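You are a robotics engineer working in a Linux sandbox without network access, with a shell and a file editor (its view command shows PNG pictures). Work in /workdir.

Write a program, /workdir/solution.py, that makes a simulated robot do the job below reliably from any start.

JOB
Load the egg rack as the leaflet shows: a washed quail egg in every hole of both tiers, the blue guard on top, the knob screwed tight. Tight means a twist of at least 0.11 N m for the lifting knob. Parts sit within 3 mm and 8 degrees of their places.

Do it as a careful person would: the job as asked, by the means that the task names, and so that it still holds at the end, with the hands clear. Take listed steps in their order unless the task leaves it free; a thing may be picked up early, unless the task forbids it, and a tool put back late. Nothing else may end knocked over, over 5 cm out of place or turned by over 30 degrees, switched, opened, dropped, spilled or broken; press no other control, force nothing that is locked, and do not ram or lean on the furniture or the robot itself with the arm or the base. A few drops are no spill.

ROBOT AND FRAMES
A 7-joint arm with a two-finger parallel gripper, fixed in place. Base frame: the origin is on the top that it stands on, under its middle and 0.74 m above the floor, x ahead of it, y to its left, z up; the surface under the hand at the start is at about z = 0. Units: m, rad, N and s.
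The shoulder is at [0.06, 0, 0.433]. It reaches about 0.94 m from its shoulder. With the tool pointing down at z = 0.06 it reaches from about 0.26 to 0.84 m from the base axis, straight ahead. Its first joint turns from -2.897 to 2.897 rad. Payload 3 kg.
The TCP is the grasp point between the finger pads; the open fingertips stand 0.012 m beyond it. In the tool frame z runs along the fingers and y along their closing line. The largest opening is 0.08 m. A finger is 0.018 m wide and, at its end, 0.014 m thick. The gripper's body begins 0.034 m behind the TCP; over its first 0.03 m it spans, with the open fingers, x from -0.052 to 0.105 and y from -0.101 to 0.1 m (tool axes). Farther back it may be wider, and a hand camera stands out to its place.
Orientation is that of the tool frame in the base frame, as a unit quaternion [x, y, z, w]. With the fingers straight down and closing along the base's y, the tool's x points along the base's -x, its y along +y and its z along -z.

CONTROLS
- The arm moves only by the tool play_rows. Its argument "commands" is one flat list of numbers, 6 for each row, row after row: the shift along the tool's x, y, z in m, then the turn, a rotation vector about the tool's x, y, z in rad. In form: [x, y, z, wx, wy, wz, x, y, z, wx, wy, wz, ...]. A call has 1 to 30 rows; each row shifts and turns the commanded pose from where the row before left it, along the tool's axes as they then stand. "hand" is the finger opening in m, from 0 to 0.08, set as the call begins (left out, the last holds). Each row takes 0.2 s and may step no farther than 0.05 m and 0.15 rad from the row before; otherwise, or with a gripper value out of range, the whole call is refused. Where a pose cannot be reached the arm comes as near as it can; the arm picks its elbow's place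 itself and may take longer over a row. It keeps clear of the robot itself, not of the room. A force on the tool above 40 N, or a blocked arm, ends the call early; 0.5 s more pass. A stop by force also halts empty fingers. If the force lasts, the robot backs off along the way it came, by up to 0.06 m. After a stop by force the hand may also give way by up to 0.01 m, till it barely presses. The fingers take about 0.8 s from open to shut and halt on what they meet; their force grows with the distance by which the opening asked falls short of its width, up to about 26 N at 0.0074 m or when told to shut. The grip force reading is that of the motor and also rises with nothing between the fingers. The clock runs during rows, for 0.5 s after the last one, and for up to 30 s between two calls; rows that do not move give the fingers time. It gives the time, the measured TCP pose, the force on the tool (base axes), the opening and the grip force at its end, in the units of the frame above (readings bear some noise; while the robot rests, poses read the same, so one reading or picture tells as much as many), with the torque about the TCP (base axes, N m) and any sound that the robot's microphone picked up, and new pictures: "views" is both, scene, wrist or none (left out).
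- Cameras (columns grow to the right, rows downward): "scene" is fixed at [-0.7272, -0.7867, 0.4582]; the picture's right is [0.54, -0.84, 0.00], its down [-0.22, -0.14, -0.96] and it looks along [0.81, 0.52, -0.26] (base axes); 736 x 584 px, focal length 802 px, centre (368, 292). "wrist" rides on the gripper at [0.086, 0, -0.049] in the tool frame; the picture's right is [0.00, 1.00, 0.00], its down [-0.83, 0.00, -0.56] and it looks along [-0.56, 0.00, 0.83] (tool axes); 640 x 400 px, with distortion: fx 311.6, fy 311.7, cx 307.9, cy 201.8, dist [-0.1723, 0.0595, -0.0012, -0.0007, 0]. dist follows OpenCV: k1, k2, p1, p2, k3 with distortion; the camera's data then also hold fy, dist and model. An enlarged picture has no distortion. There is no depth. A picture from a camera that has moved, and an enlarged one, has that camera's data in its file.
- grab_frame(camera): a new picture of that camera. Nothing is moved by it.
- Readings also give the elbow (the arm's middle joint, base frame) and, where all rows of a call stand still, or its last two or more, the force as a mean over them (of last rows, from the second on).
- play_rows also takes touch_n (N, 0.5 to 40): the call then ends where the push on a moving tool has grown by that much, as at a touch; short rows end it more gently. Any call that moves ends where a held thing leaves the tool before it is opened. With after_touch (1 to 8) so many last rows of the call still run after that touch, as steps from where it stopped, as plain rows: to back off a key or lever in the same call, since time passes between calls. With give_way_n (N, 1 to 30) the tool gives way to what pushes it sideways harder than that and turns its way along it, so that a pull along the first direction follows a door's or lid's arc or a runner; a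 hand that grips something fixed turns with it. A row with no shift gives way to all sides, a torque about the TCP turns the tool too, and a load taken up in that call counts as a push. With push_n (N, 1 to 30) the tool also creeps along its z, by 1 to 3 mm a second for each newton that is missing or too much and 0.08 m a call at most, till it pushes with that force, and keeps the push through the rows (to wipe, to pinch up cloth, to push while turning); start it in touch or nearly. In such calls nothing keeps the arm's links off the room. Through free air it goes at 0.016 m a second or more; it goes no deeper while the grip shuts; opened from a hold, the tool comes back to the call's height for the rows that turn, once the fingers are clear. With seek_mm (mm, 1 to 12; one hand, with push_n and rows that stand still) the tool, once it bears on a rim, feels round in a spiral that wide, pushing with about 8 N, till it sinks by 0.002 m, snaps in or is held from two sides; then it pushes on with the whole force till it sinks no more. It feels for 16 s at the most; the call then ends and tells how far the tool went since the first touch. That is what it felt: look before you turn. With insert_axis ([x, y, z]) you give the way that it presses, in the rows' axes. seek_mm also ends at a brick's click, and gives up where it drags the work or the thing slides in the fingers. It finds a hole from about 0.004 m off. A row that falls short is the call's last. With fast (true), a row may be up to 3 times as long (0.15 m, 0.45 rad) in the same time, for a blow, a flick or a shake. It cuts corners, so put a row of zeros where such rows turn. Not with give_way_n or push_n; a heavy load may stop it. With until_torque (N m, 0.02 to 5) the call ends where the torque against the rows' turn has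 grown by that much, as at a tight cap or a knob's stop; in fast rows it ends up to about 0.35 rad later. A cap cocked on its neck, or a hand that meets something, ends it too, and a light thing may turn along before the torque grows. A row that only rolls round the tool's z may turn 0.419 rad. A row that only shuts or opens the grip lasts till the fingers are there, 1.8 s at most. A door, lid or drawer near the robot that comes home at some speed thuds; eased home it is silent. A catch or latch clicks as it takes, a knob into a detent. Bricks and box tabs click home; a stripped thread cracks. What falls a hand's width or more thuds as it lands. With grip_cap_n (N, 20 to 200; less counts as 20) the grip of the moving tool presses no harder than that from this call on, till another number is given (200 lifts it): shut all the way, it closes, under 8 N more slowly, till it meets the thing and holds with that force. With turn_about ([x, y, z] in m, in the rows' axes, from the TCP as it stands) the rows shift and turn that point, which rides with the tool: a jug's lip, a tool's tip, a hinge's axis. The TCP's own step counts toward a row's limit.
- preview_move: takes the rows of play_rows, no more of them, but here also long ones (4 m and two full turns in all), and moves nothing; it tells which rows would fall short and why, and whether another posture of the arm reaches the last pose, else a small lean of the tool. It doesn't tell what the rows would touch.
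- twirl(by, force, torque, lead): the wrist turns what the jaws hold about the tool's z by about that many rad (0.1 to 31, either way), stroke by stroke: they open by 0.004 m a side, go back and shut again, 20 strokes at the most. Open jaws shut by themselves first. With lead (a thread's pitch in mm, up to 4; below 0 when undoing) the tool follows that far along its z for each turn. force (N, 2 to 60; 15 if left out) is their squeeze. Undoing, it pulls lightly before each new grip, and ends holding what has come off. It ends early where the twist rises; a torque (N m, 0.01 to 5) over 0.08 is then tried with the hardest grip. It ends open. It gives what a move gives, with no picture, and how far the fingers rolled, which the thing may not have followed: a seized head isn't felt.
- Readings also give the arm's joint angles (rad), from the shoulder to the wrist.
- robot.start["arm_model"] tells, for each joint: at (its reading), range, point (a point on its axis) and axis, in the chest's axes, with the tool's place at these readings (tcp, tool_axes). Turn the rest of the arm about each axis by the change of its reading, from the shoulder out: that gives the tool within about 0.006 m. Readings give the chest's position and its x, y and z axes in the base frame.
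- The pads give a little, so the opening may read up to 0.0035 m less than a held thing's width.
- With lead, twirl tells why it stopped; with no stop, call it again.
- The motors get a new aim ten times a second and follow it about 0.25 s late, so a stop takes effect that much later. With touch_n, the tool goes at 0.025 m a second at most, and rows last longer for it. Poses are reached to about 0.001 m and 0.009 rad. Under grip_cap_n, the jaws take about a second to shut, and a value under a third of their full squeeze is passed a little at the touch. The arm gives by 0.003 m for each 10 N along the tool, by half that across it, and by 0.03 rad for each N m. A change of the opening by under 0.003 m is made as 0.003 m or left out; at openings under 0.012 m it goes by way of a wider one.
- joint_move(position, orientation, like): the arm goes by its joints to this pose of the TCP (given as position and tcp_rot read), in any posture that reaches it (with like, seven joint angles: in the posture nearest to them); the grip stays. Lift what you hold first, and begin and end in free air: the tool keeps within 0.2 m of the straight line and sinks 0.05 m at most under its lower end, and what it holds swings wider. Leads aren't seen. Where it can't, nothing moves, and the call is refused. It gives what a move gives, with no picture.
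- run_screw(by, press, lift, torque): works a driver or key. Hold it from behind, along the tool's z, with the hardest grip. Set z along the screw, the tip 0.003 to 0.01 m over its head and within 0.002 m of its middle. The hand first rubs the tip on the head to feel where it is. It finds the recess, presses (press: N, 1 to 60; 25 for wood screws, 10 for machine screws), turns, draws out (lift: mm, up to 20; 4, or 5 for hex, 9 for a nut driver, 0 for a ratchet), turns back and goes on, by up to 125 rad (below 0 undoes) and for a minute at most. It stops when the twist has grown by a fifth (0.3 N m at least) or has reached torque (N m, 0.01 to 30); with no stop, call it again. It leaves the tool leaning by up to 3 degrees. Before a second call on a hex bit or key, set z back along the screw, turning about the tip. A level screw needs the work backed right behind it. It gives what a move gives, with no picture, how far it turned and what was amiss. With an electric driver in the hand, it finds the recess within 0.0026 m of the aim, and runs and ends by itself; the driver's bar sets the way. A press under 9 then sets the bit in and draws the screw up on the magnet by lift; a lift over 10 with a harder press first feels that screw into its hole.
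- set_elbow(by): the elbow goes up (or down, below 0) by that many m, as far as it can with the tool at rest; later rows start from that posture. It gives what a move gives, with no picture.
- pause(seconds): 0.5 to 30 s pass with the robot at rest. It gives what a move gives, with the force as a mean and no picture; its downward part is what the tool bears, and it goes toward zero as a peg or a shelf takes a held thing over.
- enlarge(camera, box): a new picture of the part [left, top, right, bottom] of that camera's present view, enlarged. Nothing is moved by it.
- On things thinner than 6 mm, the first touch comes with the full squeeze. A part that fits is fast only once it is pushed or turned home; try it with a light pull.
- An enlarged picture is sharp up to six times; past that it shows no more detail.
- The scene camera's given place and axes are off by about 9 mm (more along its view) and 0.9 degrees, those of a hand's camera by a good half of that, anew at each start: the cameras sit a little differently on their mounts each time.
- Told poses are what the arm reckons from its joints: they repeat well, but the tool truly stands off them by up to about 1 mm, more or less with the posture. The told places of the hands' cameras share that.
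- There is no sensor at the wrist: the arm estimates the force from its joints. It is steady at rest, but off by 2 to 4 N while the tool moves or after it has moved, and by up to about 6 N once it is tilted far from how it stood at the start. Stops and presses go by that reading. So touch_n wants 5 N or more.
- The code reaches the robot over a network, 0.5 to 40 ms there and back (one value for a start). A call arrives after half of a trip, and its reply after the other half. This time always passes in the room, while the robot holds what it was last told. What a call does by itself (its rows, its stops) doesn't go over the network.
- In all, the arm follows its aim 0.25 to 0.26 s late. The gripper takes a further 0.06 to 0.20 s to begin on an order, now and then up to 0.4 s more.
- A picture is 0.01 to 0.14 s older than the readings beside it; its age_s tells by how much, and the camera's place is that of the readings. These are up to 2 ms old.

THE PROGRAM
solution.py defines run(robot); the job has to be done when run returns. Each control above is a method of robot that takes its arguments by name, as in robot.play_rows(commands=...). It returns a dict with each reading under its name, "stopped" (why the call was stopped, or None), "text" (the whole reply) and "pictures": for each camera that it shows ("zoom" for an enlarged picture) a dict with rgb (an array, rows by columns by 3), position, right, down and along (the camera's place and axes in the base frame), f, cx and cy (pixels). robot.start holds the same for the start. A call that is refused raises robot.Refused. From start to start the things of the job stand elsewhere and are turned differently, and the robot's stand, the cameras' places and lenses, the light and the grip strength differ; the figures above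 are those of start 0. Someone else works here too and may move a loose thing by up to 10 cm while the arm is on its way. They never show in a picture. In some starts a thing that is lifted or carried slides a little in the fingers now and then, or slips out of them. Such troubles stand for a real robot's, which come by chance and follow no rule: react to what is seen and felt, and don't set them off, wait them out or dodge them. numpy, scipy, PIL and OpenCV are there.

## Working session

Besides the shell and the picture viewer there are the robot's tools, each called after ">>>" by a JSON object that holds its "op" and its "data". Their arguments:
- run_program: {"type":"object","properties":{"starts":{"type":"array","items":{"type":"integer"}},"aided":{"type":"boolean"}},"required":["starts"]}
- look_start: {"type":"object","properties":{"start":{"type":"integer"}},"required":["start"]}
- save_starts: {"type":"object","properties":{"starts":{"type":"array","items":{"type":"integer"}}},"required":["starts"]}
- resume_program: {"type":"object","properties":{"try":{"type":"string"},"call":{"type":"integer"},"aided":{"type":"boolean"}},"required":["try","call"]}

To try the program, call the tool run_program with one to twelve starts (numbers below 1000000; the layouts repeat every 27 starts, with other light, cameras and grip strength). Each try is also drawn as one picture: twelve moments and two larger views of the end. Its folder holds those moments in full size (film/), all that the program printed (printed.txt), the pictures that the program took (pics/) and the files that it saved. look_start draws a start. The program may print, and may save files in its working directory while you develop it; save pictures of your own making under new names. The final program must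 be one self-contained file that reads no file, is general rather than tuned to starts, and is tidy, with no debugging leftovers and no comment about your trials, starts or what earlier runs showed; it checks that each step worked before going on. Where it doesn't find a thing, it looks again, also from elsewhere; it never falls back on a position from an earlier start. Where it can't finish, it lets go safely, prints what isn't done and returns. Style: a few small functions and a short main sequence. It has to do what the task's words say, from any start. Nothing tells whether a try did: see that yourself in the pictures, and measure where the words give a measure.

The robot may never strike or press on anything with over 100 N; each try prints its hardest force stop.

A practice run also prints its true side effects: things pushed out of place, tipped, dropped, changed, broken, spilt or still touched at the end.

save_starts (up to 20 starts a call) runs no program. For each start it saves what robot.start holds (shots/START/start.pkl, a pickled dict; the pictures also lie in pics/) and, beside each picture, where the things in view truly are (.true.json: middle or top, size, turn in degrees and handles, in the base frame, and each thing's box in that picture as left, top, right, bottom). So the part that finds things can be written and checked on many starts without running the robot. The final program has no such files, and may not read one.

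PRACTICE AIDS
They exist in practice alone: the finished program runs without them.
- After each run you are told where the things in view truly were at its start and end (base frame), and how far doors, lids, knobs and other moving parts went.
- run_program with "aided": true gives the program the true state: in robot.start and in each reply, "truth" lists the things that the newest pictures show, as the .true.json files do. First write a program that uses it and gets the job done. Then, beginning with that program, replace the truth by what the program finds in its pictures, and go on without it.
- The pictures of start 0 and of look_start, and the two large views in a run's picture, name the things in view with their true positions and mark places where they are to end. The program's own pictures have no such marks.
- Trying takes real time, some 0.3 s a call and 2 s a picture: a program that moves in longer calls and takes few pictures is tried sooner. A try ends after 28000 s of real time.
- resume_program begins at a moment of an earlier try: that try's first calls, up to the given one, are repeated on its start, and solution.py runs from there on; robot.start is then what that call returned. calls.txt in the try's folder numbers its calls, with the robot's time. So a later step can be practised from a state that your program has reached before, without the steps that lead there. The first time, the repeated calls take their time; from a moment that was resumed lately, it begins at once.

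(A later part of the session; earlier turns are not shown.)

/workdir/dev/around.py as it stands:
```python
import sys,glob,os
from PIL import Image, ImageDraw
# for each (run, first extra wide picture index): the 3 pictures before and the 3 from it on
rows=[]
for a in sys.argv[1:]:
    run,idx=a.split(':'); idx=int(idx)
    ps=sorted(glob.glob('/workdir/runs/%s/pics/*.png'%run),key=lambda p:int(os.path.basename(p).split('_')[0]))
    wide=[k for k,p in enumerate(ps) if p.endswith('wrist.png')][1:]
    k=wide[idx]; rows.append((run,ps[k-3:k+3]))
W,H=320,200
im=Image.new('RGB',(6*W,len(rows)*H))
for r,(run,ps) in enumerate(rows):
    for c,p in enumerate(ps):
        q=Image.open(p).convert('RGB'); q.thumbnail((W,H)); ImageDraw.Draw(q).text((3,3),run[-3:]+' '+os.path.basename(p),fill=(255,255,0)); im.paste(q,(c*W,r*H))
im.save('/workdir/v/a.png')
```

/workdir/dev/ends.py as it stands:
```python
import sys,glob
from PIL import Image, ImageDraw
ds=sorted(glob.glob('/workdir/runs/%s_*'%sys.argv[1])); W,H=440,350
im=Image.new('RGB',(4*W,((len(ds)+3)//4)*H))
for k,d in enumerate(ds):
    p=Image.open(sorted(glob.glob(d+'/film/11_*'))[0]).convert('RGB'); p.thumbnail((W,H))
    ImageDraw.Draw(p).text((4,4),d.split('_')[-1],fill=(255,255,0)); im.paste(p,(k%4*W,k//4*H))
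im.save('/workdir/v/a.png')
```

View /workdir/v/a.png

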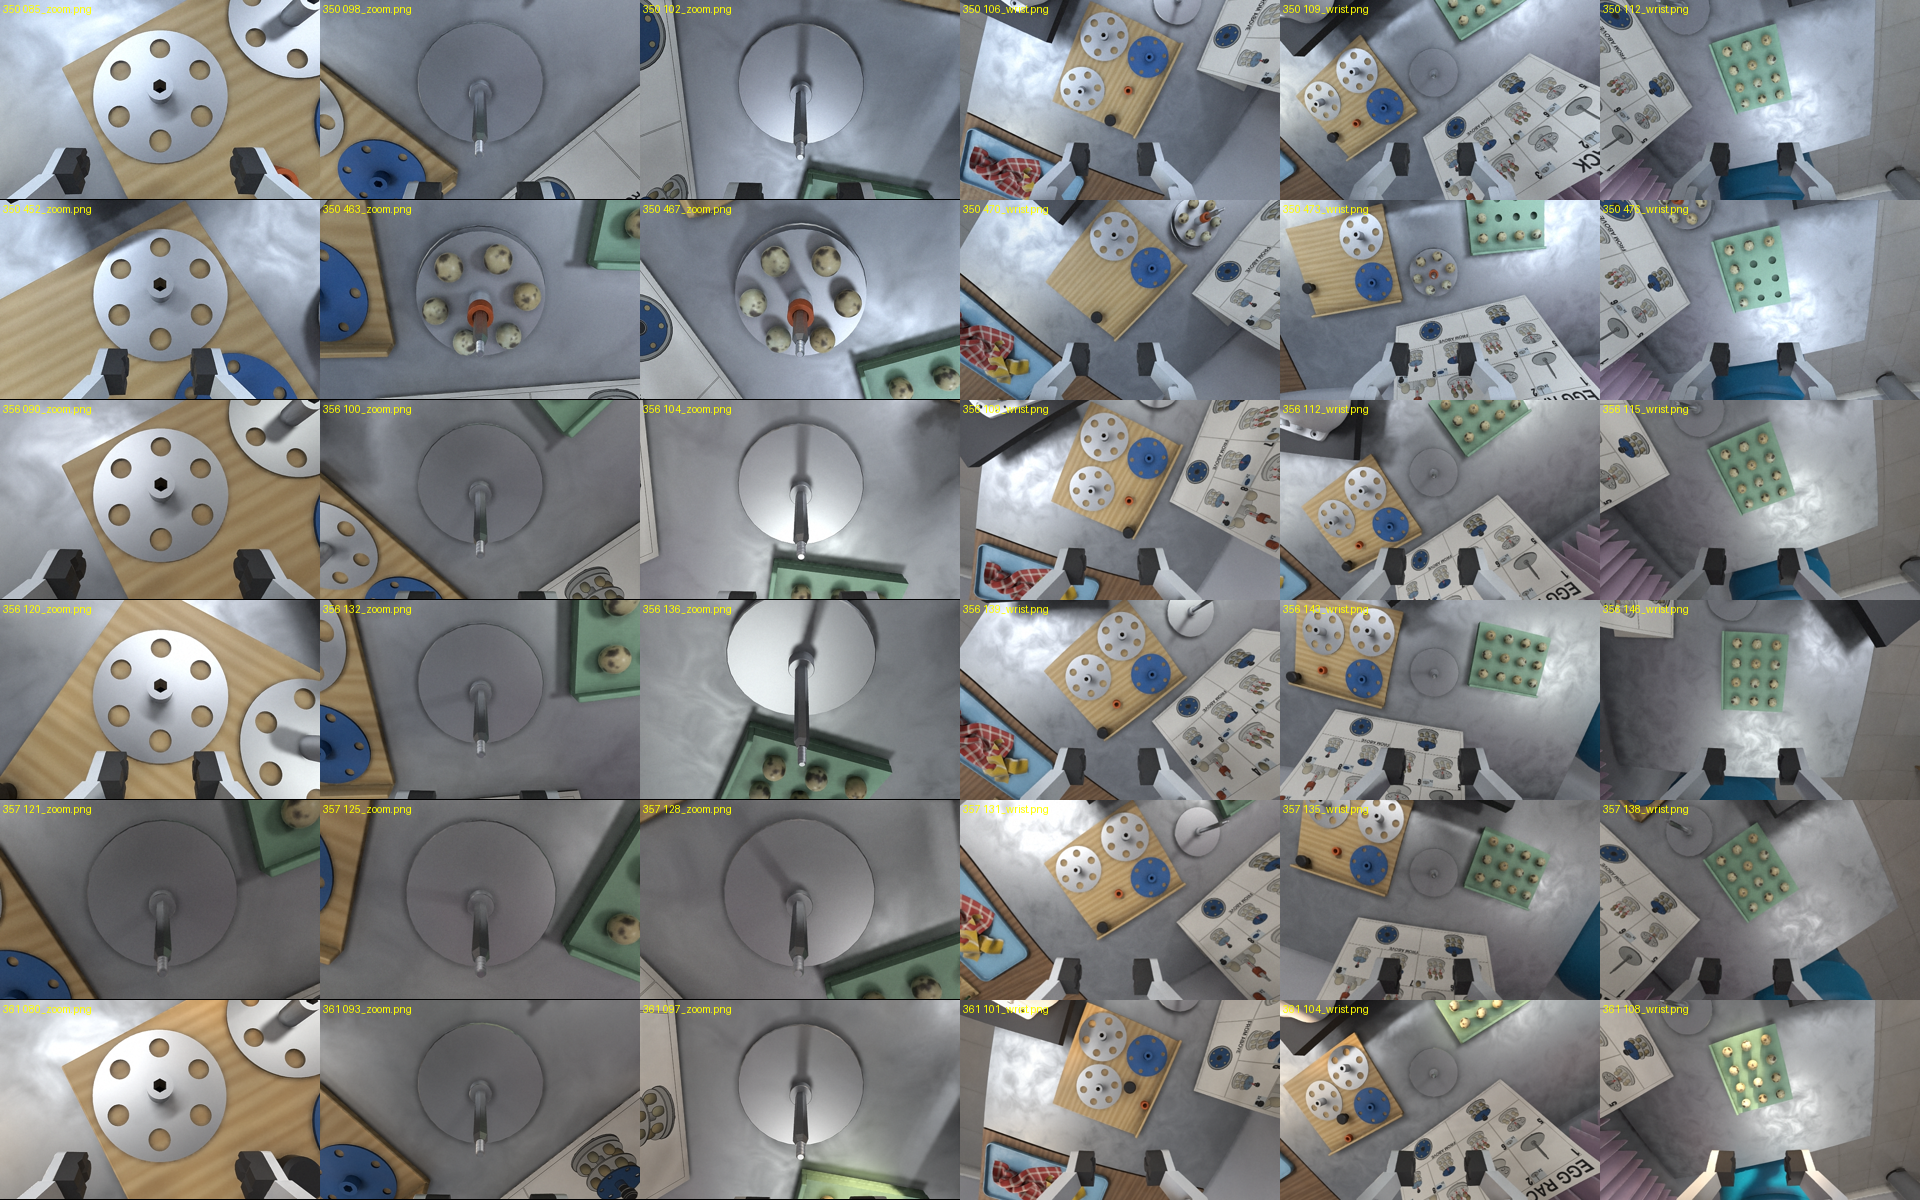

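>>> {"op": "run_program", "data": {"starts": [362,367,368,369,370,371,372,373,374,375,376,377], "aided": false}}

```text
start 362: the program ran to its end; ended at 1045 s after 755 calls; force stops 0; side effects: none; picture: runs/088_start362/film.png
truly, at the start (base frame, m): egg rack foot middle [0.339, -0.14, 0.067], turned -33.0 degrees; egg tier middle [0.134, -0.2, 0.027], turned -141.0 degrees; washed quail egg middle [0.454, 0.151, 0.03], turned -135.0 degrees; washed quail egg middle [0.417, 0.114, 0.03], turned -45.0 degrees; washed quail egg middle [0.381, 0.078, 0.03], turned 45.0 degrees; washed quail egg middle [0.344, 0.041, 0.03], turned 135.0 degrees; washed quail egg middle [0.491, 0.114, 0.03], turned -135.0 degrees; washed quail egg middle [0.454, 0.078, 0.03], turned -45.0 degrees; egg tier middle [0.01, -0.301, 0.027], turned -141.0 degrees; washed quail egg middle [0.417, 0.041, 0.03], turned 45.0 degrees; washed quail egg middle [0.38, 0.004, 0.03], turned 135.0 degrees; washed quail egg middle [0.527, 0.078, 0.03], turned -135.0 degrees; washed quail egg middle [0.491, 0.041, 0.03], turned -45.0 degrees; washed quail egg middle [0.454, 0.004, 0.03], turned 45.0 degrees; washed quail egg middle [0.417, -0.032, 0.03], turned 135.0 degrees; orange spacer middle [0.125, -0.352, 0.018], turned 159.0 degrees
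truly, at the end (base frame, m): egg rack foot middle [0.343, -0.141, 0.067], turned -39.0 degrees; egg tier middle [0.343, -0.141, 0.089], turned -98.0 degrees; washed quail egg middle [0.306, -0.113, 0.084], turned 71.0 degrees; washed quail egg middle [0.307, -0.112, 0.035], turned -122.0 degrees; washed quail egg middle [0.3, -0.158, 0.085], turned 6.0 degrees; washed quail egg middle [0.386, -0.125, 0.036], turned -143.0 degrees; egg tier middle [0.343, -0.141, 0.041], turned -159.0 degrees; washed quail egg middle [0.35, -0.096, 0.036], turned -171.0 degrees; washed quail egg middle [0.336, -0.186, 0.084], turned 73.0 degrees; washed quail egg middle [0.385, -0.124, 0.085], turned -32.0 degrees; washed quail egg middle [0.349, -0.095, 0.084], turned 116.0 degrees; washed quail egg middle [0.379, -0.169, 0.084], turned 170.0 degrees; blue egg guard middle [0.343, -0.141, 0.114], turned -158.0 degrees; lifting knob middle [0.343, -0.141, 0.137], turned -148.0 degrees; egg rack leaflet middle [0.528, -0.327, 0.133], turned -134.0 degrees; green egg board middle [0.439, 0.058, 0.016], turned -135.0 degrees
The rack is loaded and its knob is tight.

start 367: the program ran to its end; ended at 1324 s after 954 calls; force stops 0; side effects: none; picture: runs/088_start367/film.png
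truly, at the start (base frame, m): egg rack foot middle [0.299, -0.135, 0.067], turned -64.0 degrees; egg tier middle [0.11, -0.22, 0.027], turned -130.0 degrees; washed quail egg middle [0.466, 0.162, 0.03], turned -136.0 degrees; washed quail egg middle [0.429, 0.126, 0.03], turned -46.0 degrees; washed quail egg middle [0.392, 0.089, 0.03], turned 44.0 degrees; washed quail egg middle [0.354, 0.053, 0.03], turned 134.0 degrees; washed quail egg middle [0.502, 0.125, 0.03], turned -136.0 degrees; washed quail egg middle [0.465, 0.088, 0.03], turned -46.0 degrees; egg tier middle [0.006, -0.342, 0.027], turned -130.0 degrees; washed quail egg middle [0.428, 0.052, 0.03], turned 44.0 degrees; washed quail egg middle [0.391, 0.016, 0.03], turned 134.0 degrees; washed quail egg middle [0.539, 0.087, 0.03], turned -136.0 degrees; washed quail egg middle [0.501, 0.051, 0.03], turned -46.0 degrees; washed quail egg middle [0.464, 0.015, 0.03], turned 44.0 degrees; washed quail egg middle [0.427, -0.021, 0.03], turned 134.0 degrees; orange spacer middle [0.099, -0.398, 0.018], turned -3.0 degrees
truly, at the end (base frame, m): egg rack foot middle [0.332, -0.153, 0.067], turned -65.0 degrees; egg tier middle [0.332, -0.153, 0.089], turned -128.0 degrees; washed quail egg middle [0.287, -0.147, 0.085], turned 31.0 degrees; washed quail egg middle [0.304, -0.189, 0.084], turned -46.0 degrees; washed quail egg middle [0.358, -0.115, 0.035], turned -122.0 degrees; egg tier middle [0.332, -0.153, 0.041], turned -65.0 degrees; washed quail egg middle [0.312, -0.111, 0.036], turned -136.0 degrees; washed quail egg middle [0.35, -0.196, 0.085], turned -75.0 degrees; washed quail egg middle [0.36, -0.116, 0.085], turned -39.0 degrees; washed quail egg middle [0.378, -0.159, 0.085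], turned 19.0 degrees; washed quail egg middle [0.314, -0.11, 0.084], turned -49.0 degrees; blue egg guard middle [0.332, -0.153, 0.114], turned -66.0 degrees; lifting knob middle [0.332, -0.153, 0.137], turned -52.0 degrees; egg rack leaflet middle [0.572, -0.297, 0.133], turned -129.0 degrees
The rack is loaded and its knob is tight.

start 368: the program ran to its end; ended at 1231 s after 913 calls; force stops 0; side effects: none; picture: runs/088_start368/film.png
truly, at the start (base frame, m): egg rack foot middle [0.371, 0.075, 0.067], turned -72.0 degrees; egg tier middle [0.244, -0.125, 0.027], turned -92.0 degrees; washed quail egg middle [0.214, 0.378, 0.03], turned -90.0 degrees; washed quail egg middle [0.214, 0.326, 0.03], turned 0.0 degrees; washed quail egg middle [0.214, 0.274, 0.03], turned 90.0 degrees; washed quail egg middle [0.214, 0.222, 0.03], turned 180.0 degrees; washed quail egg middle [0.266, 0.378, 0.03], turned -90.0 degrees; washed quail egg middle [0.266, 0.326, 0.03], turned 0.0 degrees; egg tier middle [0.239, -0.285, 0.027], turned -92.0 degrees; washed quail egg middle [0.266, 0.274, 0.03], turned 90.0 degrees; washed quail egg middle [0.266, 0.222, 0.03], turned 180.0 degrees; washed quail egg middle [0.318, 0.378, 0.03], turned -90.0 degrees; washed quail egg middle [0.318, 0.326, 0.03], turned 0.0 degrees; washed quail egg middle [0.318, 0.274, 0.03], turned 90.0 degrees; washed quail egg middle [0.318, 0.222, 0.03], turned 180.0 degrees; orange spacer middle [0.38, -0.251, 0.018], turned -92.0 degrees
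truly, at the end (base frame, m): egg rack foot middle [0.371, 0.075, 0.067], turned -72.0 degrees; egg tier middle [0.371, 0.075, 0.089], turned -13.0 degrees; washed quail egg middle [0.34, 0.041, 0.084], turned -72.0 degrees; washed quail egg middle [0.416, 0.065, 0.085], turned 121.0 degrees; washed quail egg middle [0.326, 0.085, 0.035], turned -16.0 degrees; washed quail egg middle [0.357, 0.119, 0.035], turned 22.0 degrees; egg tier middle [0.371, 0.075, 0.041], turned -12.0 degrees; washed quail egg middle [0.402, 0.109, 0.036], turned 32.0 degrees; washed quail egg middle [0.326, 0.085, 0.084], turned -107.0 degrees; washed quail egg middle [0.402, 0.109, 0.085], turned -92.0 degrees; washed quail egg middle [0.385, 0.031, 0.084], turned -24.0 degrees; washed quail egg middle [0.357, 0.119, 0.085], turned -148.0 degrees; blue egg guard middle [0.371, 0.075, 0.114], turned -72.0 degrees; lifting knob middle [0.371, 0.075, 0.137], turned -58.0 degrees; egg rack leaflet middle [0.618, 0.116, 0.133], turned -98.0 degrees; green egg board middle [0.27, 0.3, 0.016], turned -90.0 degrees
The rack is loaded and its knob is tight.

start 369: the program ran to its end; ended at 1136 s after 841 calls; force stops 0; side effects: none; picture: runs/088_start369/film.png
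truly, at the start (base frame, m): egg rack foot middle [0.391, 0.221, 0.067], turned -108.0 degrees; egg tier middle [0.255, 0.033, 0.027], turned -94.0 degrees; washed quail egg middle [0.212, 0.534, 0.03], turned -90.0 degrees; washed quail egg middle [0.213, 0.482, 0.03], turned 0.0 degrees; washed quail egg middle [0.213, 0.43, 0.03], turned 90.0 degrees; washed quail egg middle [0.214, 0.378, 0.03], turned -180.0 degrees; washed quail egg middle [0.264, 0.535, 0.03], turned -90.0 degrees; washed quail egg middle [0.265, 0.483, 0.03], turned 0.0 degrees; egg tier middle [0.243, -0.126, 0.027], turned -94.0 degrees; washed quail egg middle [0.265, 0.431, 0.03], turned 90.0 degrees; washed quail egg middle [0.266, 0.379, 0.03], turned -180.0 degrees; washed quail egg middle [0.316, 0.535, 0.03], turned -90.0 degrees; washed quail egg middle [0.317, 0.483, 0.03], turned 0.0 degrees; washed quail egg middle [0.317, 0.431, 0.03], turned 90.0 degrees; washed quail egg middle [0.318, 0.379, 0.03], turned -180.0 degrees; orange spacer middle [0.342, -0.104, 0.018], turned -87.0 degrees
truly, at the end (base frame, m): egg rack foot middle [0.388, 0.223, 0.067], turned -108.0 degrees; egg tier middle [0.388, 0.223, 0.089], turned -50.0 degrees; washed quail egg middle [0.433, 0.232, 0.035], turned -41.0 degrees; washed quail egg middle [0.372, 0.18, 0.085], turned -30.0 degrees; washed quail egg middle [0.343, 0.214, 0.035], turned 5.0 degrees; washed quail egg middle [0.403, 0.266, 0.036], turned -9.0 degrees; egg tier middle [0.388, 0.223, 0.041], turned 11.0 degrees; washed quail egg middle [0.342, 0.214, 0.084], turned -98.0 degrees; washed quail egg middle [0.358, 0.257, 0.036], turned -58.0 degrees; washed quail egg middle [0.433, 0.231, 0.085], turned -84.0 degrees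; washed quail egg middle [0.403, 0.266, 0.085], turned 21.0 degrees; washed quail egg middle [0.417, 0.188, 0.084], turned 81.0 degrees; washed quail egg middle [0.358, 0.258, 0.084], turned -102.0 degrees; blue egg guard middle [0.388, 0.223, 0.114], turned -170.0 degrees; lifting knob middle [0.388, 0.223, 0.137], turned -25.0 degrees; egg rack leaflet middle [0.614, 0.148, 0.133], turned -94.0 degrees
The rack is loaded and its knob is tight.

start 370: the program ran to its end; ended at 1171 s after 867 calls; force stops 0; side effects: none; picture: runs/088_start370/film.png
truly, at the start (base frame, m): egg rack foot middle [0.332, 0.316, 0.067], turned -79.0 degrees; egg tier middle [0.254, 0.141, 0.027], turned -91.0 degrees; washed quail egg middle [0.214, 0.628, 0.03], turned -90.0 degrees; washed quail egg middle [0.214, 0.576, 0.03], turned 0.0 degrees; washed quail egg middle [0.214, 0.524, 0.03], turned 90.0 degrees; washed quail egg middle [0.214, 0.472, 0.03], turned 180.0 degrees; washed quail egg middle [0.266, 0.628, 0.03], turned -90.0 degrees; washed quail egg middle [0.266, 0.576, 0.03], turned 0.0 degrees; egg tier middle [0.251, -0.019, 0.027], turned -91.0 degrees; washed quail egg middle [0.266, 0.524, 0.03], turned 90.0 degrees; washed quail egg middle [0.266, 0.472, 0.03], turned 180.0 degrees; washed quail egg middle [0.318, 0.628, 0.03], turned -90.0 degrees; washed quail egg middle [0.318, 0.576, 0.03], turned 0.0 degrees; washed quail egg middle [0.318, 0.524, 0.03], turned 90.0 degrees; washed quail egg middle [0.318, 0.472, 0.03], turned 180.0 degrees; orange spacer middle [0.354, -0.002, 0.018], turned 103.0 degrees
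truly, at the end (base frame, m): egg rack foot middle [0.332, 0.316, 0.067], turned -81.0 degrees; egg tier middle [0.332, 0.316, 0.089], turned -23.0 degrees; washed quail egg middle [0.337, 0.27, 0.085], turned -38.0 degrees; washed quail egg middle [0.368, 0.345, 0.036], turned -8.0 degrees; washed quail egg middle [0.295, 0.288, 0.084], turned -33.0 degrees; washed quail egg middle [0.325, 0.362, 0.035], turned 3.0 degrees; egg tier middle [0.332, 0.316, 0.041], turned -81.0 degrees; washed quail egg middle [0.289, 0.332, 0.036], turned -108.0 degrees; washed quail egg middle [0.326, 0.362, 0.085], turned -1.0 degrees; washed quail egg middle [0.374, 0.298, 0.084], turned -163.0 degrees; washed quail egg middle [0.289, 0.334, 0.084], turned -165.0 degrees; washed quail egg middle [0.368, 0.344, 0.085], turned 179.0 degrees; blue egg guard middle [0.332, 0.316, 0.114], turned -81.0 degrees; lifting knob middle [0.332, 0.316, 0.137], turned -41.0 degrees; tier board middle [0.318, 0.059, 0.016], turned -91.0 degrees; egg rack leaflet middle [0.612, 0.392, 0.133], turned -95.0 degrees
The rack is loaded and its knob is tight.

start 371: the program ran to its end; ended at 1065 s after 772 calls; force stops 0; side effects: none; picture: runs/088_start371/film.png
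truly, at the start (base frame, m): egg rack foot middle [0.312, 0.128, 0.067], turned -99.0 degrees; egg tier middle [0.226, -0.08, 0.027], turned -85.0 degrees; washed quail egg middle [0.214, 0.428, 0.03], turned -90.0 degrees; washed quail egg middle [0.214, 0.376, 0.03], turned 0.0 degrees; washed quail egg middle [0.214, 0.324, 0.03], turned 90.0 degrees; washed quail egg middle [0.214, 0.272, 0.03], turned 180.0 degrees; washed quail egg middle [0.266, 0.428, 0.03], turned -90.0 degrees; washed quail egg middle [0.266, 0.376, 0.03], turned 0.0 degrees; egg tier middle [0.241, -0.239, 0.027], turned -85.0 degrees; washed quail egg middle [0.266, 0.324, 0.03], turned 90.0 degrees; washed quail egg middle [0.266, 0.272, 0.03], turned 180.0 degrees; washed quail egg middle [0.318, 0.428, 0.03], turned -90.0 degrees; washed quail egg middle [0.318, 0.376, 0.03], turned 0.0 degrees; washed quail egg middle [0.318, 0.324, 0.03], turned 90.0 degrees; washed quail egg middle [0.318, 0.272, 0.03], turned 180.0 degrees; orange spacer middle [0.393, -0.169, 0.018], turned -86.0 degrees
truly, at the end (base frame, m): egg rack foot middle [0.342, 0.146, 0.067], turned -99.0 degrees; egg tier middle [0.342, 0.146, 0.089], turned -43.0 degrees; washed quail egg middle [0.378, 0.117, 0.036], turned -118.0 degrees; washed quail egg middle [0.335, 0.1, 0.036], turned -41.0 degrees; washed quail egg middle [0.332, 0.101, 0.084], turned 41.0 degrees; washed quail egg middle [0.298, 0.132, 0.085], turned -151.0 degrees; egg tier middle [0.342, 0.146, 0.041], turned -99.0 degrees; washed quail egg middle [0.299, 0.129, 0.035], turned -62.0 degrees; washed quail egg middle [0.376, 0.114, 0.084], turned -135.0 degrees; washed quail egg middle [0.353, 0.19, 0.084], turned -1.0 degrees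; washed quail egg middle [0.308, 0.177, 0.084], turned 131.0 degrees; washed quail egg middle [0.386, 0.159, 0.084], turned -91.0 degrees; blue egg guard middle [0.342, 0.146, 0.114], turned -100.0 degrees; lifting knob middle [0.342, 0.146, 0.137], turned -130.0 degrees; egg rack leaflet middle [0.62, 0.121, 0.133], turned -85.0 degrees; green egg board middle [0.27, 0.351, 0.016], turned -90.0 degrees
The rack is loaded and its knob is tight.

start 372: the program ran to its end; ended at 1242 s after 950 calls; force stops 0; side effects: none; picture: runs/088_start372/film.png
truly, at the start (base frame, m): egg rack foot middle [0.327, 0.331, 0.067], turned 162.0 degrees; egg tier middle [0.256, 0.127, 0.027], turned -90.0 degrees; washed quail egg middle [0.214, 0.642, 0.03], turned -91.0 degrees; washed quail egg middle [0.213, 0.59, 0.03], turned -1.0 degrees; washed quail egg middle [0.212, 0.538, 0.03], turned 89.0 degrees; washed quail egg middle [0.211, 0.486, 0.03], turned 179.0 degrees; washed quail egg middle [0.266, 0.641, 0.03], turned -91.0 degrees; washed quail egg middle [0.265, 0.589, 0.03], turned -1.0 degrees; egg tier middle [0.256, -0.033, 0.027], turned -90.0 degrees; washed quail egg middle [0.264, 0.537, 0.03], turned 89.0 degrees; washed quail egg middle [0.263, 0.485, 0.03], turned 179.0 degrees; washed quail egg middle [0.318, 0.64, 0.03], turned -91.0 degrees; washed quail egg middle [0.317, 0.588, 0.03], turned -1.0 degrees; washed quail egg middle [0.316, 0.536, 0.03], turned 89.0 degrees; washed quail egg middle [0.315, 0.484, 0.03], turned 179.0 degrees; orange spacer middle [0.413, -0.012, 0.018], turned 109.0 degrees
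truly, at the end (base frame, m): egg rack foot middle [0.327, 0.332, 0.067], turned 161.0 degrees; egg tier middle [0.327, 0.332, 0.041], turned -79.0 degrees; washed quail egg middle [0.292, 0.301, 0.085], turned -88.0 degrees; washed quail egg middle [0.361, 0.362, 0.036], turned -10.0 degrees; washed quail egg middle [0.335, 0.286, 0.084], turned 155.0 degrees; washed quail egg middle [0.318, 0.377, 0.036], turned 14.0 degrees; egg tier middle [0.326, 0.332, 0.089], turned -19.0 degrees; washed quail egg middle [0.283, 0.346, 0.036], turned -99.0 degrees; washed quail egg middle [0.37, 0.317, 0.085], turned -128.0 degrees; washed quail egg middle [0.318, 0.377, 0.085], turned 91.0 degrees; washed quail egg middle [0.283, 0.346, 0.084], turned -121.0 degrees; washed quail egg middle [0.361, 0.362, 0.085], turned 73.0 degrees; blue egg guard middle [0.326, 0.332, 0.114], turned -79.0 degrees; lifting knob middle [0.327, 0.332, 0.137], turned 126.0 degrees; egg rack leaflet middle [0.595, 0.277, 0.133], turned -87.0 degrees
The rack is loaded and its knob is tight.

start 373: the program ran to its end; ended at 1121 s after 829 calls; force stops 0; side effects: none; picture: runs/088_start373/film.png
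truly, at the start (base frame, m): egg rack foot middle [0.351, 0.077, 0.067], turned -65.0 degrees; egg tier middle [0.256, -0.115, 0.027], turned -90.0 degrees; washed quail egg middle [0.214, 0.378, 0.03], turned -90.0 degrees; washed quail egg middle [0.214, 0.326, 0.03], turned 0.0 degrees; washed quail egg middle [0.214, 0.274, 0.03], turned 90.0 degrees; washed quail egg middle [0.214, 0.222, 0.03], turned 180.0 degrees; washed quail egg middle [0.266, 0.378, 0.03], turned -90.0 degrees; washed quail egg middle [0.266, 0.326, 0.03], turned 0.0 degrees; egg tier middle [0.256, -0.275, 0.027], turned -90.0 degrees; washed quail egg middle [0.266, 0.274, 0.03], turned 90.0 degrees; washed quail egg middle [0.266, 0.222, 0.03], turned 180.0 degrees; washed quail egg middle [0.318, 0.378, 0.03], turned -90.0 degrees; washed quail egg middle [0.318, 0.326, 0.03], turned 0.0 degrees; washed quail egg middle [0.318, 0.274, 0.03], turned 90.0 degrees; washed quail egg middle [0.318, 0.222, 0.03], turned 180.0 degrees; orange spacer middle [0.357, -0.339, 0.018], turned -9.0 degrees
truly, at the end (base frame, m): egg rack foot middle [0.36, 0.1, 0.067], turned -67.0 degrees; egg tier middle [0.36, 0.1, 0.041], turned 53.0 degrees; washed quail egg middle [0.342, 0.142, 0.036], turned 20.0 degrees; washed quail egg middle [0.333, 0.063, 0.084], turned -95.0 degrees; washed quail egg middle [0.405, 0.095, 0.084], turned 179.0 degrees; washed quail egg middle [0.315, 0.106, 0.036], turned -5.0 degrees; egg tier middle [0.36, 0.1, 0.089], turned -126.0 degrees; washed quail egg middle [0.314, 0.105, 0.084], turned -177.0 degrees; washed quail egg middle [0.378, 0.058, 0.084], turned 179.0 degrees; washed quail egg middle [0.341, 0.142, 0.085], turned 126.0 degrees; washed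 quail egg middle [0.387, 0.138, 0.085], turned 14.0 degrees; blue egg guard middle [0.359, 0.1, 0.114], turned -67.0 degrees; lifting knob middle [0.36, 0.1, 0.137], turned -55.0 degrees; egg rack leaflet middle [0.592, -0.026, 0.133], turned -88.0 degrees; green egg board middle [0.269, 0.302, 0.016], turned -90.0 degrees
The rack is loaded and its knob is tight.

start 374: the program ran to its end; ended at 1187 s after 911 calls; force stops 0; side effects: none; picture: runs/088_start374/film.png
truly, at the start (base frame, m): egg rack foot middle [0.457, -0.075, 0.067], turned 24.0 degrees; egg tier middle [0.568, -0.251, 0.027], turned -47.0 degrees; washed quail egg middle [0.202, 0.1, 0.03], turned -45.0 degrees; washed quail egg middle [0.239, 0.064, 0.03], turned 45.0 degrees; washed quail egg middle [0.276, 0.027, 0.03], turned 135.0 degrees; washed quail egg middle [0.312, -0.01, 0.03], turned -135.0 degrees; washed quail egg middle [0.239, 0.137, 0.03], turned -45.0 degrees; washed quail egg middle [0.276, 0.101, 0.03], turned 45.0 degrees; egg tier middle [0.677, -0.369, 0.027], turned -47.0 degrees; washed quail egg middle [0.312, 0.064, 0.03], turned 135.0 degrees; washed quail egg middle [0.349, 0.027, 0.03], turned -135.0 degrees; washed quail egg middle [0.276, 0.174, 0.03], turned -45.0 degrees; washed quail egg middle [0.313, 0.137, 0.03], turned 45.0 degrees; washed quail egg middle [0.349, 0.1, 0.03], turned 135.0 degrees; washed quail egg middle [0.386, 0.064, 0.03], turned -135.0 degrees; orange spacer middle [0.764, -0.22, 0.018], turned 69.0 degrees
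truly, at the end (base frame, m): egg rack foot middle [0.458, -0.075, 0.067], turned 24.0 degrees; egg tier middle [0.458, -0.075, 0.041], turned 25.0 degrees; washed quail egg middle [0.495, -0.101, 0.085], turned -5.0 degrees; washed quail egg middle [0.499, -0.056, 0.085], turned -114.0 degrees; washed quail egg middle [0.461, -0.029, 0.085], turned 177.0 degrees; washed quail egg middle [0.453, -0.121, 0.084], turned -105.0 degrees; washed quail egg middle [0.416, -0.094, 0.084], turned -58.0 degrees; egg tier middle [0.457, -0.075, 0.089], turned -95.0 degrees; washed quail egg middle [0.42, -0.048, 0.084], turned 27.0 degrees; washed quail egg middle [0.496, -0.101, 0.036], turned 67.0 degrees; washed quail egg middle [0.454, -0.121, 0.036], turned -176.0 degrees; blue egg guard middle [0.458, -0.075, 0.114], turned -36.0 degrees; lifting knob middle [0.458, -0.075, 0.137], turned 19.0 degrees; green egg board middle [0.296, 0.085, 0.016], turned -45.0 degrees
The rack is loaded and its knob is tight.

start 375: the program ran to its end; ended at 1083 s after 790 calls; force stops 0; side effects: none; picture: runs/088_start375/film.png
truly, at the start (base frame, m): egg rack foot middle [0.302, 0.219, 0.067], turned 96.0 degrees; egg tier middle [0.246, 0.03, 0.027], turned -87.0 degrees; washed quail egg middle [0.214, 0.528, 0.03], turned -90.0 degrees; washed quail egg middle [0.214, 0.476, 0.03], turned 0.0 degrees; washed quail egg middle [0.214, 0.424, 0.03], turned 90.0 degrees; washed quail egg middle [0.214, 0.372, 0.03], turned 180.0 degrees; washed quail egg middle [0.266, 0.528, 0.03], turned -90.0 degrees; washed quail egg middle [0.266, 0.476, 0.03], turned 0.0 degrees; egg tier middle [0.255, -0.13, 0.027], turned -87.0 degrees; washed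 quail egg middle [0.266, 0.424, 0.03], turned 90.0 degrees; washed quail egg middle [0.266, 0.372, 0.03], turned 180.0 degrees; washed quail egg middle [0.318, 0.528, 0.03], turned -90.0 degrees; washed quail egg middle [0.318, 0.476, 0.03], turned 0.0 degrees; washed quail egg middle [0.318, 0.424, 0.03], turned 90.0 degrees; washed quail egg middle [0.318, 0.372, 0.03], turned 180.0 degrees; orange spacer middle [0.371, -0.148, 0.018], turned 180.0 degrees
truly, at the end (base frame, m): egg rack foot middle [0.301, 0.218, 0.067], turned 97.0 degrees; egg tier middle [0.301, 0.218, 0.089], turned -85.0 degrees; washed quail egg middle [0.263, 0.192, 0.084], turned 135.0 degrees; washed quail egg middle [0.296, 0.264, 0.035], turned -31.0 degrees; washed quail egg middle [0.259, 0.236, 0.035], turned 150.0 degrees; washed quail egg middle [0.305, 0.172, 0.084], turned 83.0 degrees; egg tier middle [0.301, 0.218, 0.041], turned -23.0 degrees; washed quail egg middle [0.338, 0.246, 0.035], turned -116.0 degrees; washed quail egg middle [0.265, 0.19, 0.036], turned -55.0 degrees; washed quail egg middle [0.26, 0.237, 0.085], turned -33.0 degrees; washed quail egg middle [0.343, 0.199, 0.085], turned 19.0 degrees; washed quail egg middle [0.297, 0.264, 0.084], turned 135.0 degrees; washed quail egg middle [0.339, 0.244, 0.085], turned -121.0 degrees; blue egg guard middle [0.301, 0.218, 0.114], turned -24.0 degrees; lifting knob middle [0.301, 0.218, 0.137], turned -74.0 degrees; egg rack leaflet middle [0.603, 0.197, 0.133], turned -85.0 degrees
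The rack is loaded and its knob is tight.

start 376: the program ran to its end; ended at 980 s after 701 calls; force stops 0; side effects: none; picture: runs/088_start376/film.png
truly, at the start (base frame, m): egg rack foot middle [0.36, 0.132, 0.067], turned 104.0 degrees; egg tier middle [0.231, -0.066, 0.027], turned -90.0 degrees; washed quail egg middle [0.218, 0.428, 0.03], turned -92.0 degrees; washed quail egg middle [0.216, 0.377, 0.03], turned -2.0 degrees; washed quail egg middle [0.215, 0.325, 0.03], turned 88.0 degrees; washed quail egg middle [0.214, 0.273, 0.03], turned 178.0 degrees; washed quail egg middle [0.27, 0.427, 0.03], turned -92.0 degrees; washed quail egg middle [0.268, 0.375, 0.03], turned -2.0 degrees; egg tier middle [0.231, -0.226, 0.027], turned -90.0 degrees; washed quail egg middle [0.267, 0.323, 0.03], turned 88.0 degrees; washed quail egg middle [0.266, 0.271, 0.03], turned 178.0 degrees; washed quail egg middle [0.322, 0.426, 0.03], turned -92.0 degrees; washed quail egg middle [0.32, 0.374, 0.03], turned -2.0 degrees; washed quail egg middle [0.319, 0.322, 0.03], turned 88.0 degrees; washed quail egg middle [0.318, 0.27, 0.03], turned 178.0 degrees; orange spacer middle [0.351, -0.289, 0.018], turned 140.0 degrees
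truly, at the end (base frame, m): egg rack foot middle [0.345, 0.153, 0.067], turned 103.0 degrees; egg tier middle [0.345, 0.153, 0.089], turned 42.0 degrees; washed quail egg middle [0.302, 0.168, 0.036], turned 71.0 degrees; washed quail egg middle [0.311, 0.122, 0.084], turned -14.0 degrees; washed quail egg middle [0.311, 0.123, 0.035], turned 35.0 degrees; egg tier middle [0.345, 0.154, 0.041], turned 41.0 degrees; washed quail egg middle [0.336, 0.199, 0.036], turned 96.0 degrees; washed quail egg middle [0.355, 0.109, 0.084], turned 171.0 degrees; washed quail egg middle [0.389, 0.14, 0.084], turned -60.0 degrees; washed quail egg middle [0.302, 0.167, 0.085], turned 106.0 degrees; washed quail egg middle [0.335, 0.198, 0.085], turned -23.0 degrees; washed quail egg middle [0.379, 0.185, 0.084], turned -14.0 degrees; blue egg guard middle [0.345, 0.153, 0.114], turned -18.0 degrees; lifting knob middle [0.345, 0.153, 0.137], turned 158.0 degrees; egg rack leaflet middle [0.575, 0.167, 0.133], turned -90.0 degrees; green egg board middle [0.272, 0.349, 0.016], turned -92.0 degrees
The rack is loaded and its knob is tight.

start 377: the program ran to its end; ended at 1122 s after 850 calls; force stops 0; side effects: none; picture: runs/088_start377/film.png
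truly, at the start (base frame, m): egg rack foot middle [0.389, 0.128, 0.067], turned -77.0 degrees; egg tier middle [0.253, -0.057, 0.027], turned -88.0 degrees; washed quail egg middle [0.215, 0.429, 0.03], turned -92.0 degrees; washed quail egg middle [0.214, 0.377, 0.03], turned -2.0 degrees; washed quail egg middle [0.213, 0.325, 0.03], turned 89.0 degrees; washed quail egg middle [0.212, 0.273, 0.03], turned 178.0 degrees; washed quail egg middle [0.267, 0.428, 0.03], turned -92.0 degrees; washed quail egg middle [0.266, 0.376, 0.03], turned -2.0 degrees; egg tier middle [0.257, -0.217, 0.027], turned -88.0 degrees; washed quail egg middle [0.265, 0.324, 0.03], turned 88.0 degrees; washed quail egg middle [0.264, 0.272, 0.03], turned 179.0 degrees; washed quail egg middle [0.319, 0.427, 0.03], turned -92.0 degrees; washed quail egg middle [0.318, 0.375, 0.03], turned -2.0 degrees; washed quail egg middle [0.317, 0.323, 0.03], turned 88.0 degrees; washed quail egg middle [0.316, 0.271, 0.03], turned 179.0 degrees; orange spacer middle [0.378, -0.162, 0.018], turned 1.0 degrees
truly, at the end (base frame, m): egg rack foot middle [0.389, 0.128, 0.067], turned -74.0 degrees; egg tier middle [0.389, 0.127, 0.089], turned 44.0 degrees; washed quail egg middle [0.345, 0.139, 0.036], turned -46.0 degrees; washed quail egg middle [0.377, 0.172, 0.036], turned 96.0 degrees; washed quail egg middle [0.422, 0.159, 0.085], turned -81.0 degrees; washed quail egg middle [0.422, 0.16, 0.036], turned -31.0 degrees; egg tier middle [0.389, 0.127, 0.041], turned 45.0 degrees; washed quail egg middle [0.356, 0.095, 0.084], turned -49.0 degrees; washed quail egg middle [0.356, 0.095, 0.035], turned 41.0 degrees; washed quail egg middle [0.345, 0.14, 0.085], turned 23.0 degrees; washed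 quail egg middle [0.4, 0.083, 0.085], turned -68.0 degrees; washed quail egg middle [0.433, 0.115, 0.084], turned 42.0 degrees; washed quail egg middle [0.377, 0.172, 0.085], turned -65.0 degrees; blue egg guard middle [0.389, 0.127, 0.114], turned -15.0 degrees; lifting knob middle [0.389, 0.128, 0.137], turned 143.0 degrees; egg rack leaflet middle [0.613, 0.202, 0.133], turned -84.0 degrees
The rack is loaded and its knob is tight.
```

```bash
cd /workdir && python3 dev/ends.py 088; for d in runs/088_*; do echo "$d: $(grep grab_frame $d/calls.txt | tail -n +10 | awk '{printf "%s ", $1}')"; done
```

```text
runs/088_start362: 755 
runs/088_start367: 87 954 
runs/088_start368: 88 91 94 733 736 739 913 
runs/088_start369: 660 663 666 841 
runs/088_start370: 867 
runs/088_start371: 85 772 
runs/088_start372: 950 
runs/088_start373: 81 829 
runs/088_start374: 911 
runs/088_start375: 790 
runs/088_start376: 78 701 
runs/088_start377: 671 674 677 850 
```

View /workdir/v/a.png

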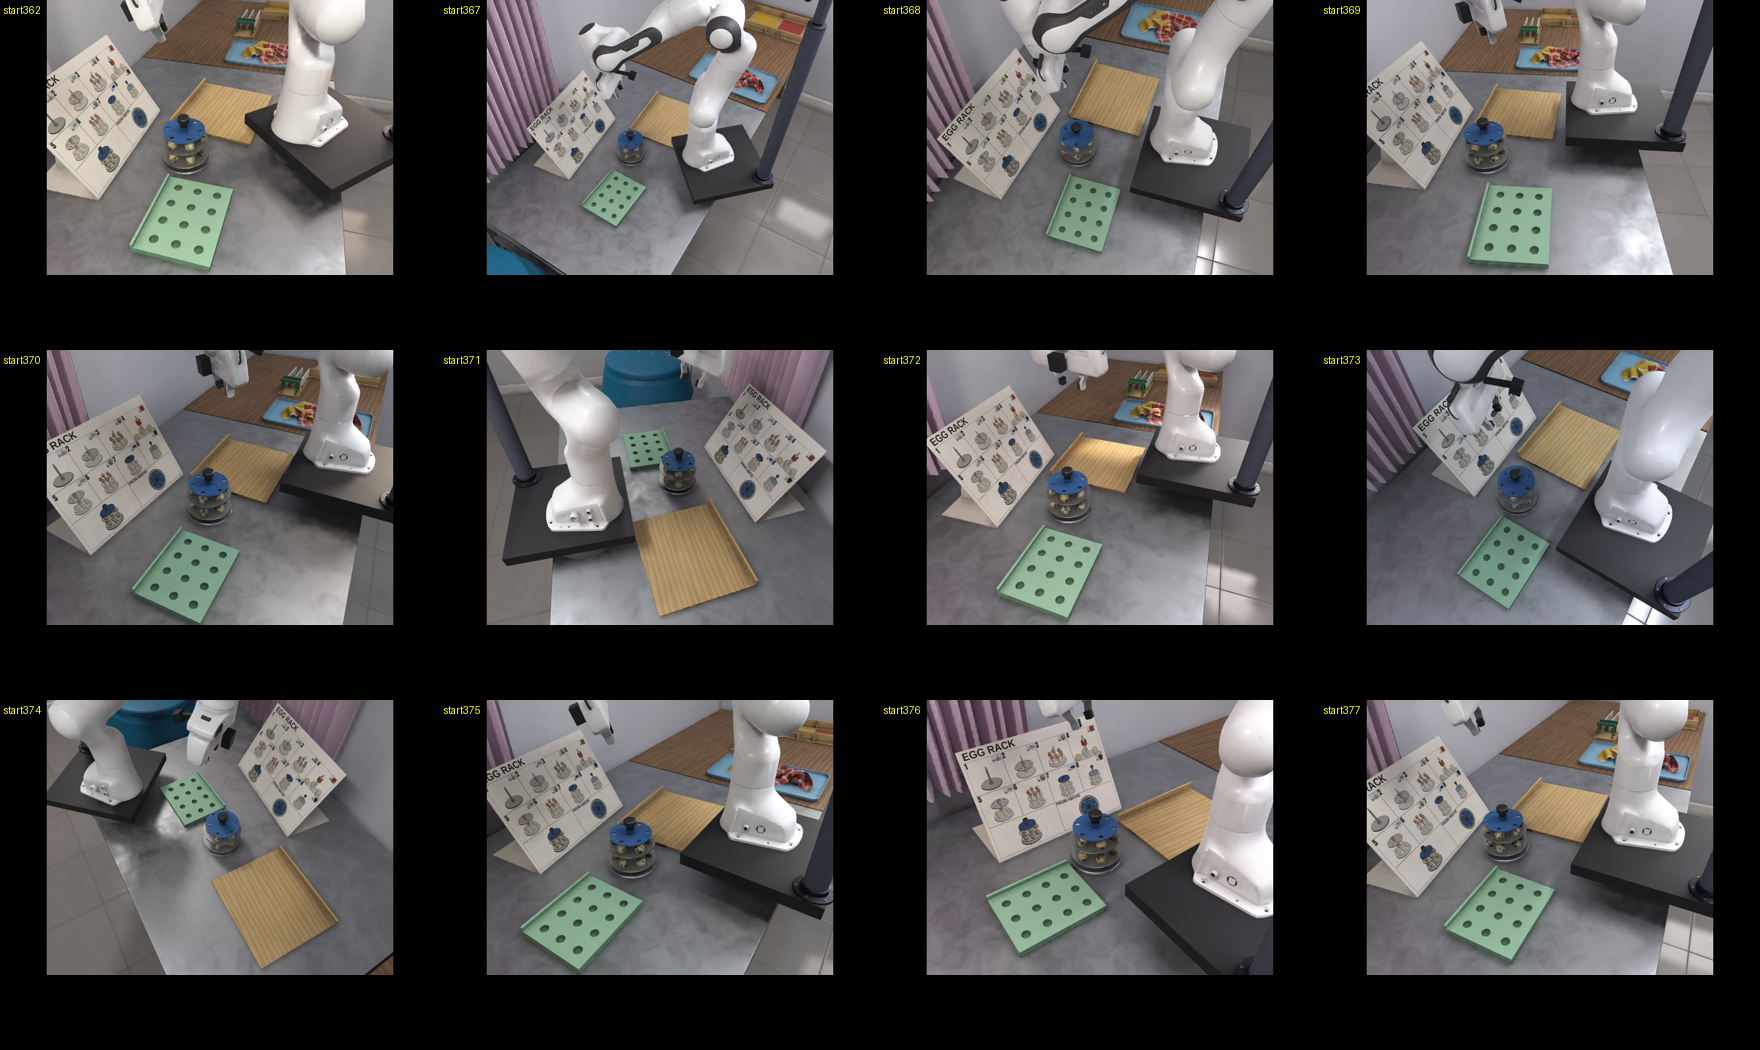

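```bash
cd /workdir && python3 dev/around.py 088_start368:9 088_start368:12 088_start369:9 088_start377:9
for s in 088_start368:66:89 088_start368:710:734 088_start369:638:661 088_start377:648:672; do IFS=: read r a b <<< $s; echo $r; sed -n ${a},${b}p runs/$r/calls.txt | awk '{printf "%s ", substr($4,1,5)}'; echo; done; cp dev/check_end.py solution.py
```

```text
088_start368
enlar joint joint pause enlar previ play_ play_ play_ play_ pause play_ joint joint pause enlar joint pause enlar joint joint pause grab_ joint 
088_start368
enlar joint joint pause enlar previ play_ play_ play_ play_ joint pause play_ joint joint pause enlar joint pause enlar joint joint pause grab_ joint 
088_start369
pause enlar joint joint pause enlar previ play_ play_ play_ play_ play_ pause joint joint pause enlar joint pause enlar joint pause grab_ joint 
088_start377
joint pause enlar joint joint pause enlar previ play_ play_ play_ play_ play_ pause joint joint pause enlar joint pause enlar joint pause grab_ joint 
```

View /workdir/v/a.png

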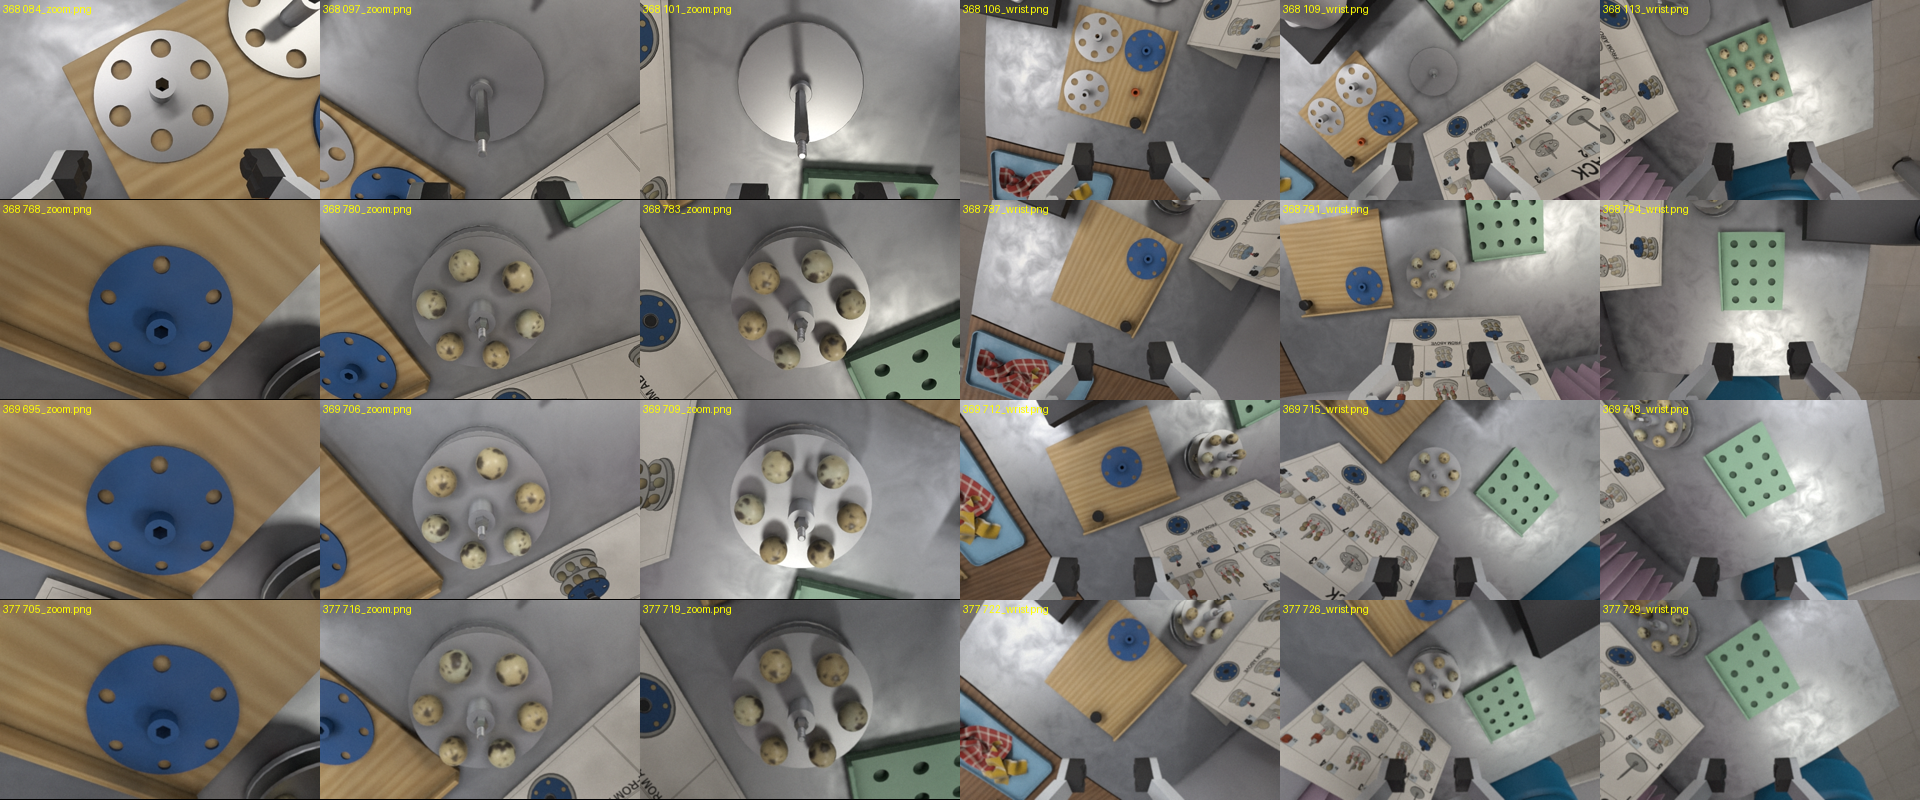

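>>> {"op": "resume_program", "data": {"try": "088_start377", "call": 849, "aided": true}}

```text
start 377: the program ran to its end; ended at 1133 s after 7 calls; force stops 0; side effects: none; picture: runs/089_start377/film.png
truly, at the start (base frame, m): egg rack foot middle [0.389, 0.128, 0.067], turned -77.0 degrees; egg tier middle [0.253, -0.057, 0.027], turned -88.0 degrees; washed quail egg middle [0.215, 0.429, 0.03], turned -92.0 degrees; washed quail egg middle [0.214, 0.377, 0.03], turned -2.0 degrees; washed quail egg middle [0.213, 0.325, 0.03], turned 89.0 degrees; washed quail egg middle [0.212, 0.273, 0.03], turned 178.0 degrees; washed quail egg middle [0.267, 0.428, 0.03], turned -92.0 degrees; washed quail egg middle [0.266, 0.376, 0.03], turned -2.0 degrees; egg tier middle [0.257, -0.217, 0.027], turned -88.0 degrees; washed quail egg middle [0.265, 0.324, 0.03], turned 88.0 degrees; washed quail egg middle [0.264, 0.272, 0.03], turned 179.0 degrees; washed quail egg middle [0.319, 0.427, 0.03], turned -92.0 degrees; washed quail egg middle [0.318, 0.375, 0.03], turned -2.0 degrees; washed quail egg middle [0.317, 0.323, 0.03], turned 88.0 degrees; washed quail egg middle [0.316, 0.271, 0.03], turned 179.0 degrees; orange spacer middle [0.378, -0.162, 0.018], turned 1.0 degrees
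truly, at the end (base frame, m): egg rack foot middle [0.389, 0.128, 0.067], turned -74.0 degrees; egg tier middle [0.389, 0.127, 0.089], turned 44.0 degrees; washed quail egg middle [0.345, 0.139, 0.036], turned -46.0 degrees; washed quail egg middle [0.434, 0.115, 0.035], turned -9.0 degrees; washed quail egg middle [0.377, 0.172, 0.036], turned 96.0 degrees; washed quail egg middle [0.422, 0.159, 0.085], turned -81.0 degrees; washed quail egg middle [0.401, 0.083, 0.036], turned -148.0 degrees; washed quail egg middle [0.422, 0.16, 0.036], turned -31.0 degrees; egg tier middle [0.389, 0.127, 0.041], turned 45.0 degrees; washed quail egg middle [0.356, 0.095, 0.084], turned -49.0 degrees; washed quail egg middle [0.356, 0.095, 0.035], turned 41.0 degrees; washed quail egg middle [0.345, 0.14, 0.085], turned 23.0 degrees; washed quail egg middle [0.4, 0.083, 0.085], turned -68.0 degrees; washed quail egg middle [0.433, 0.115, 0.084], turned 42.0 degrees; washed quail egg middle [0.377, 0.172, 0.085], turned -65.0 degrees; blue egg guard middle [0.389, 0.127, 0.114], turned -15.0 degrees
eggs seen 12 tilts [2, 0, 4, 3, 1, 0, 3, 1, 3, 3, 4, 0] radius mm [45.3, 46.8]
others {('lifting knob', 0.137, 0), ('blue egg gua', 0.114, 0), ('egg tier', 0.041, 0), ('egg tier', 0.089, 0)}
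```

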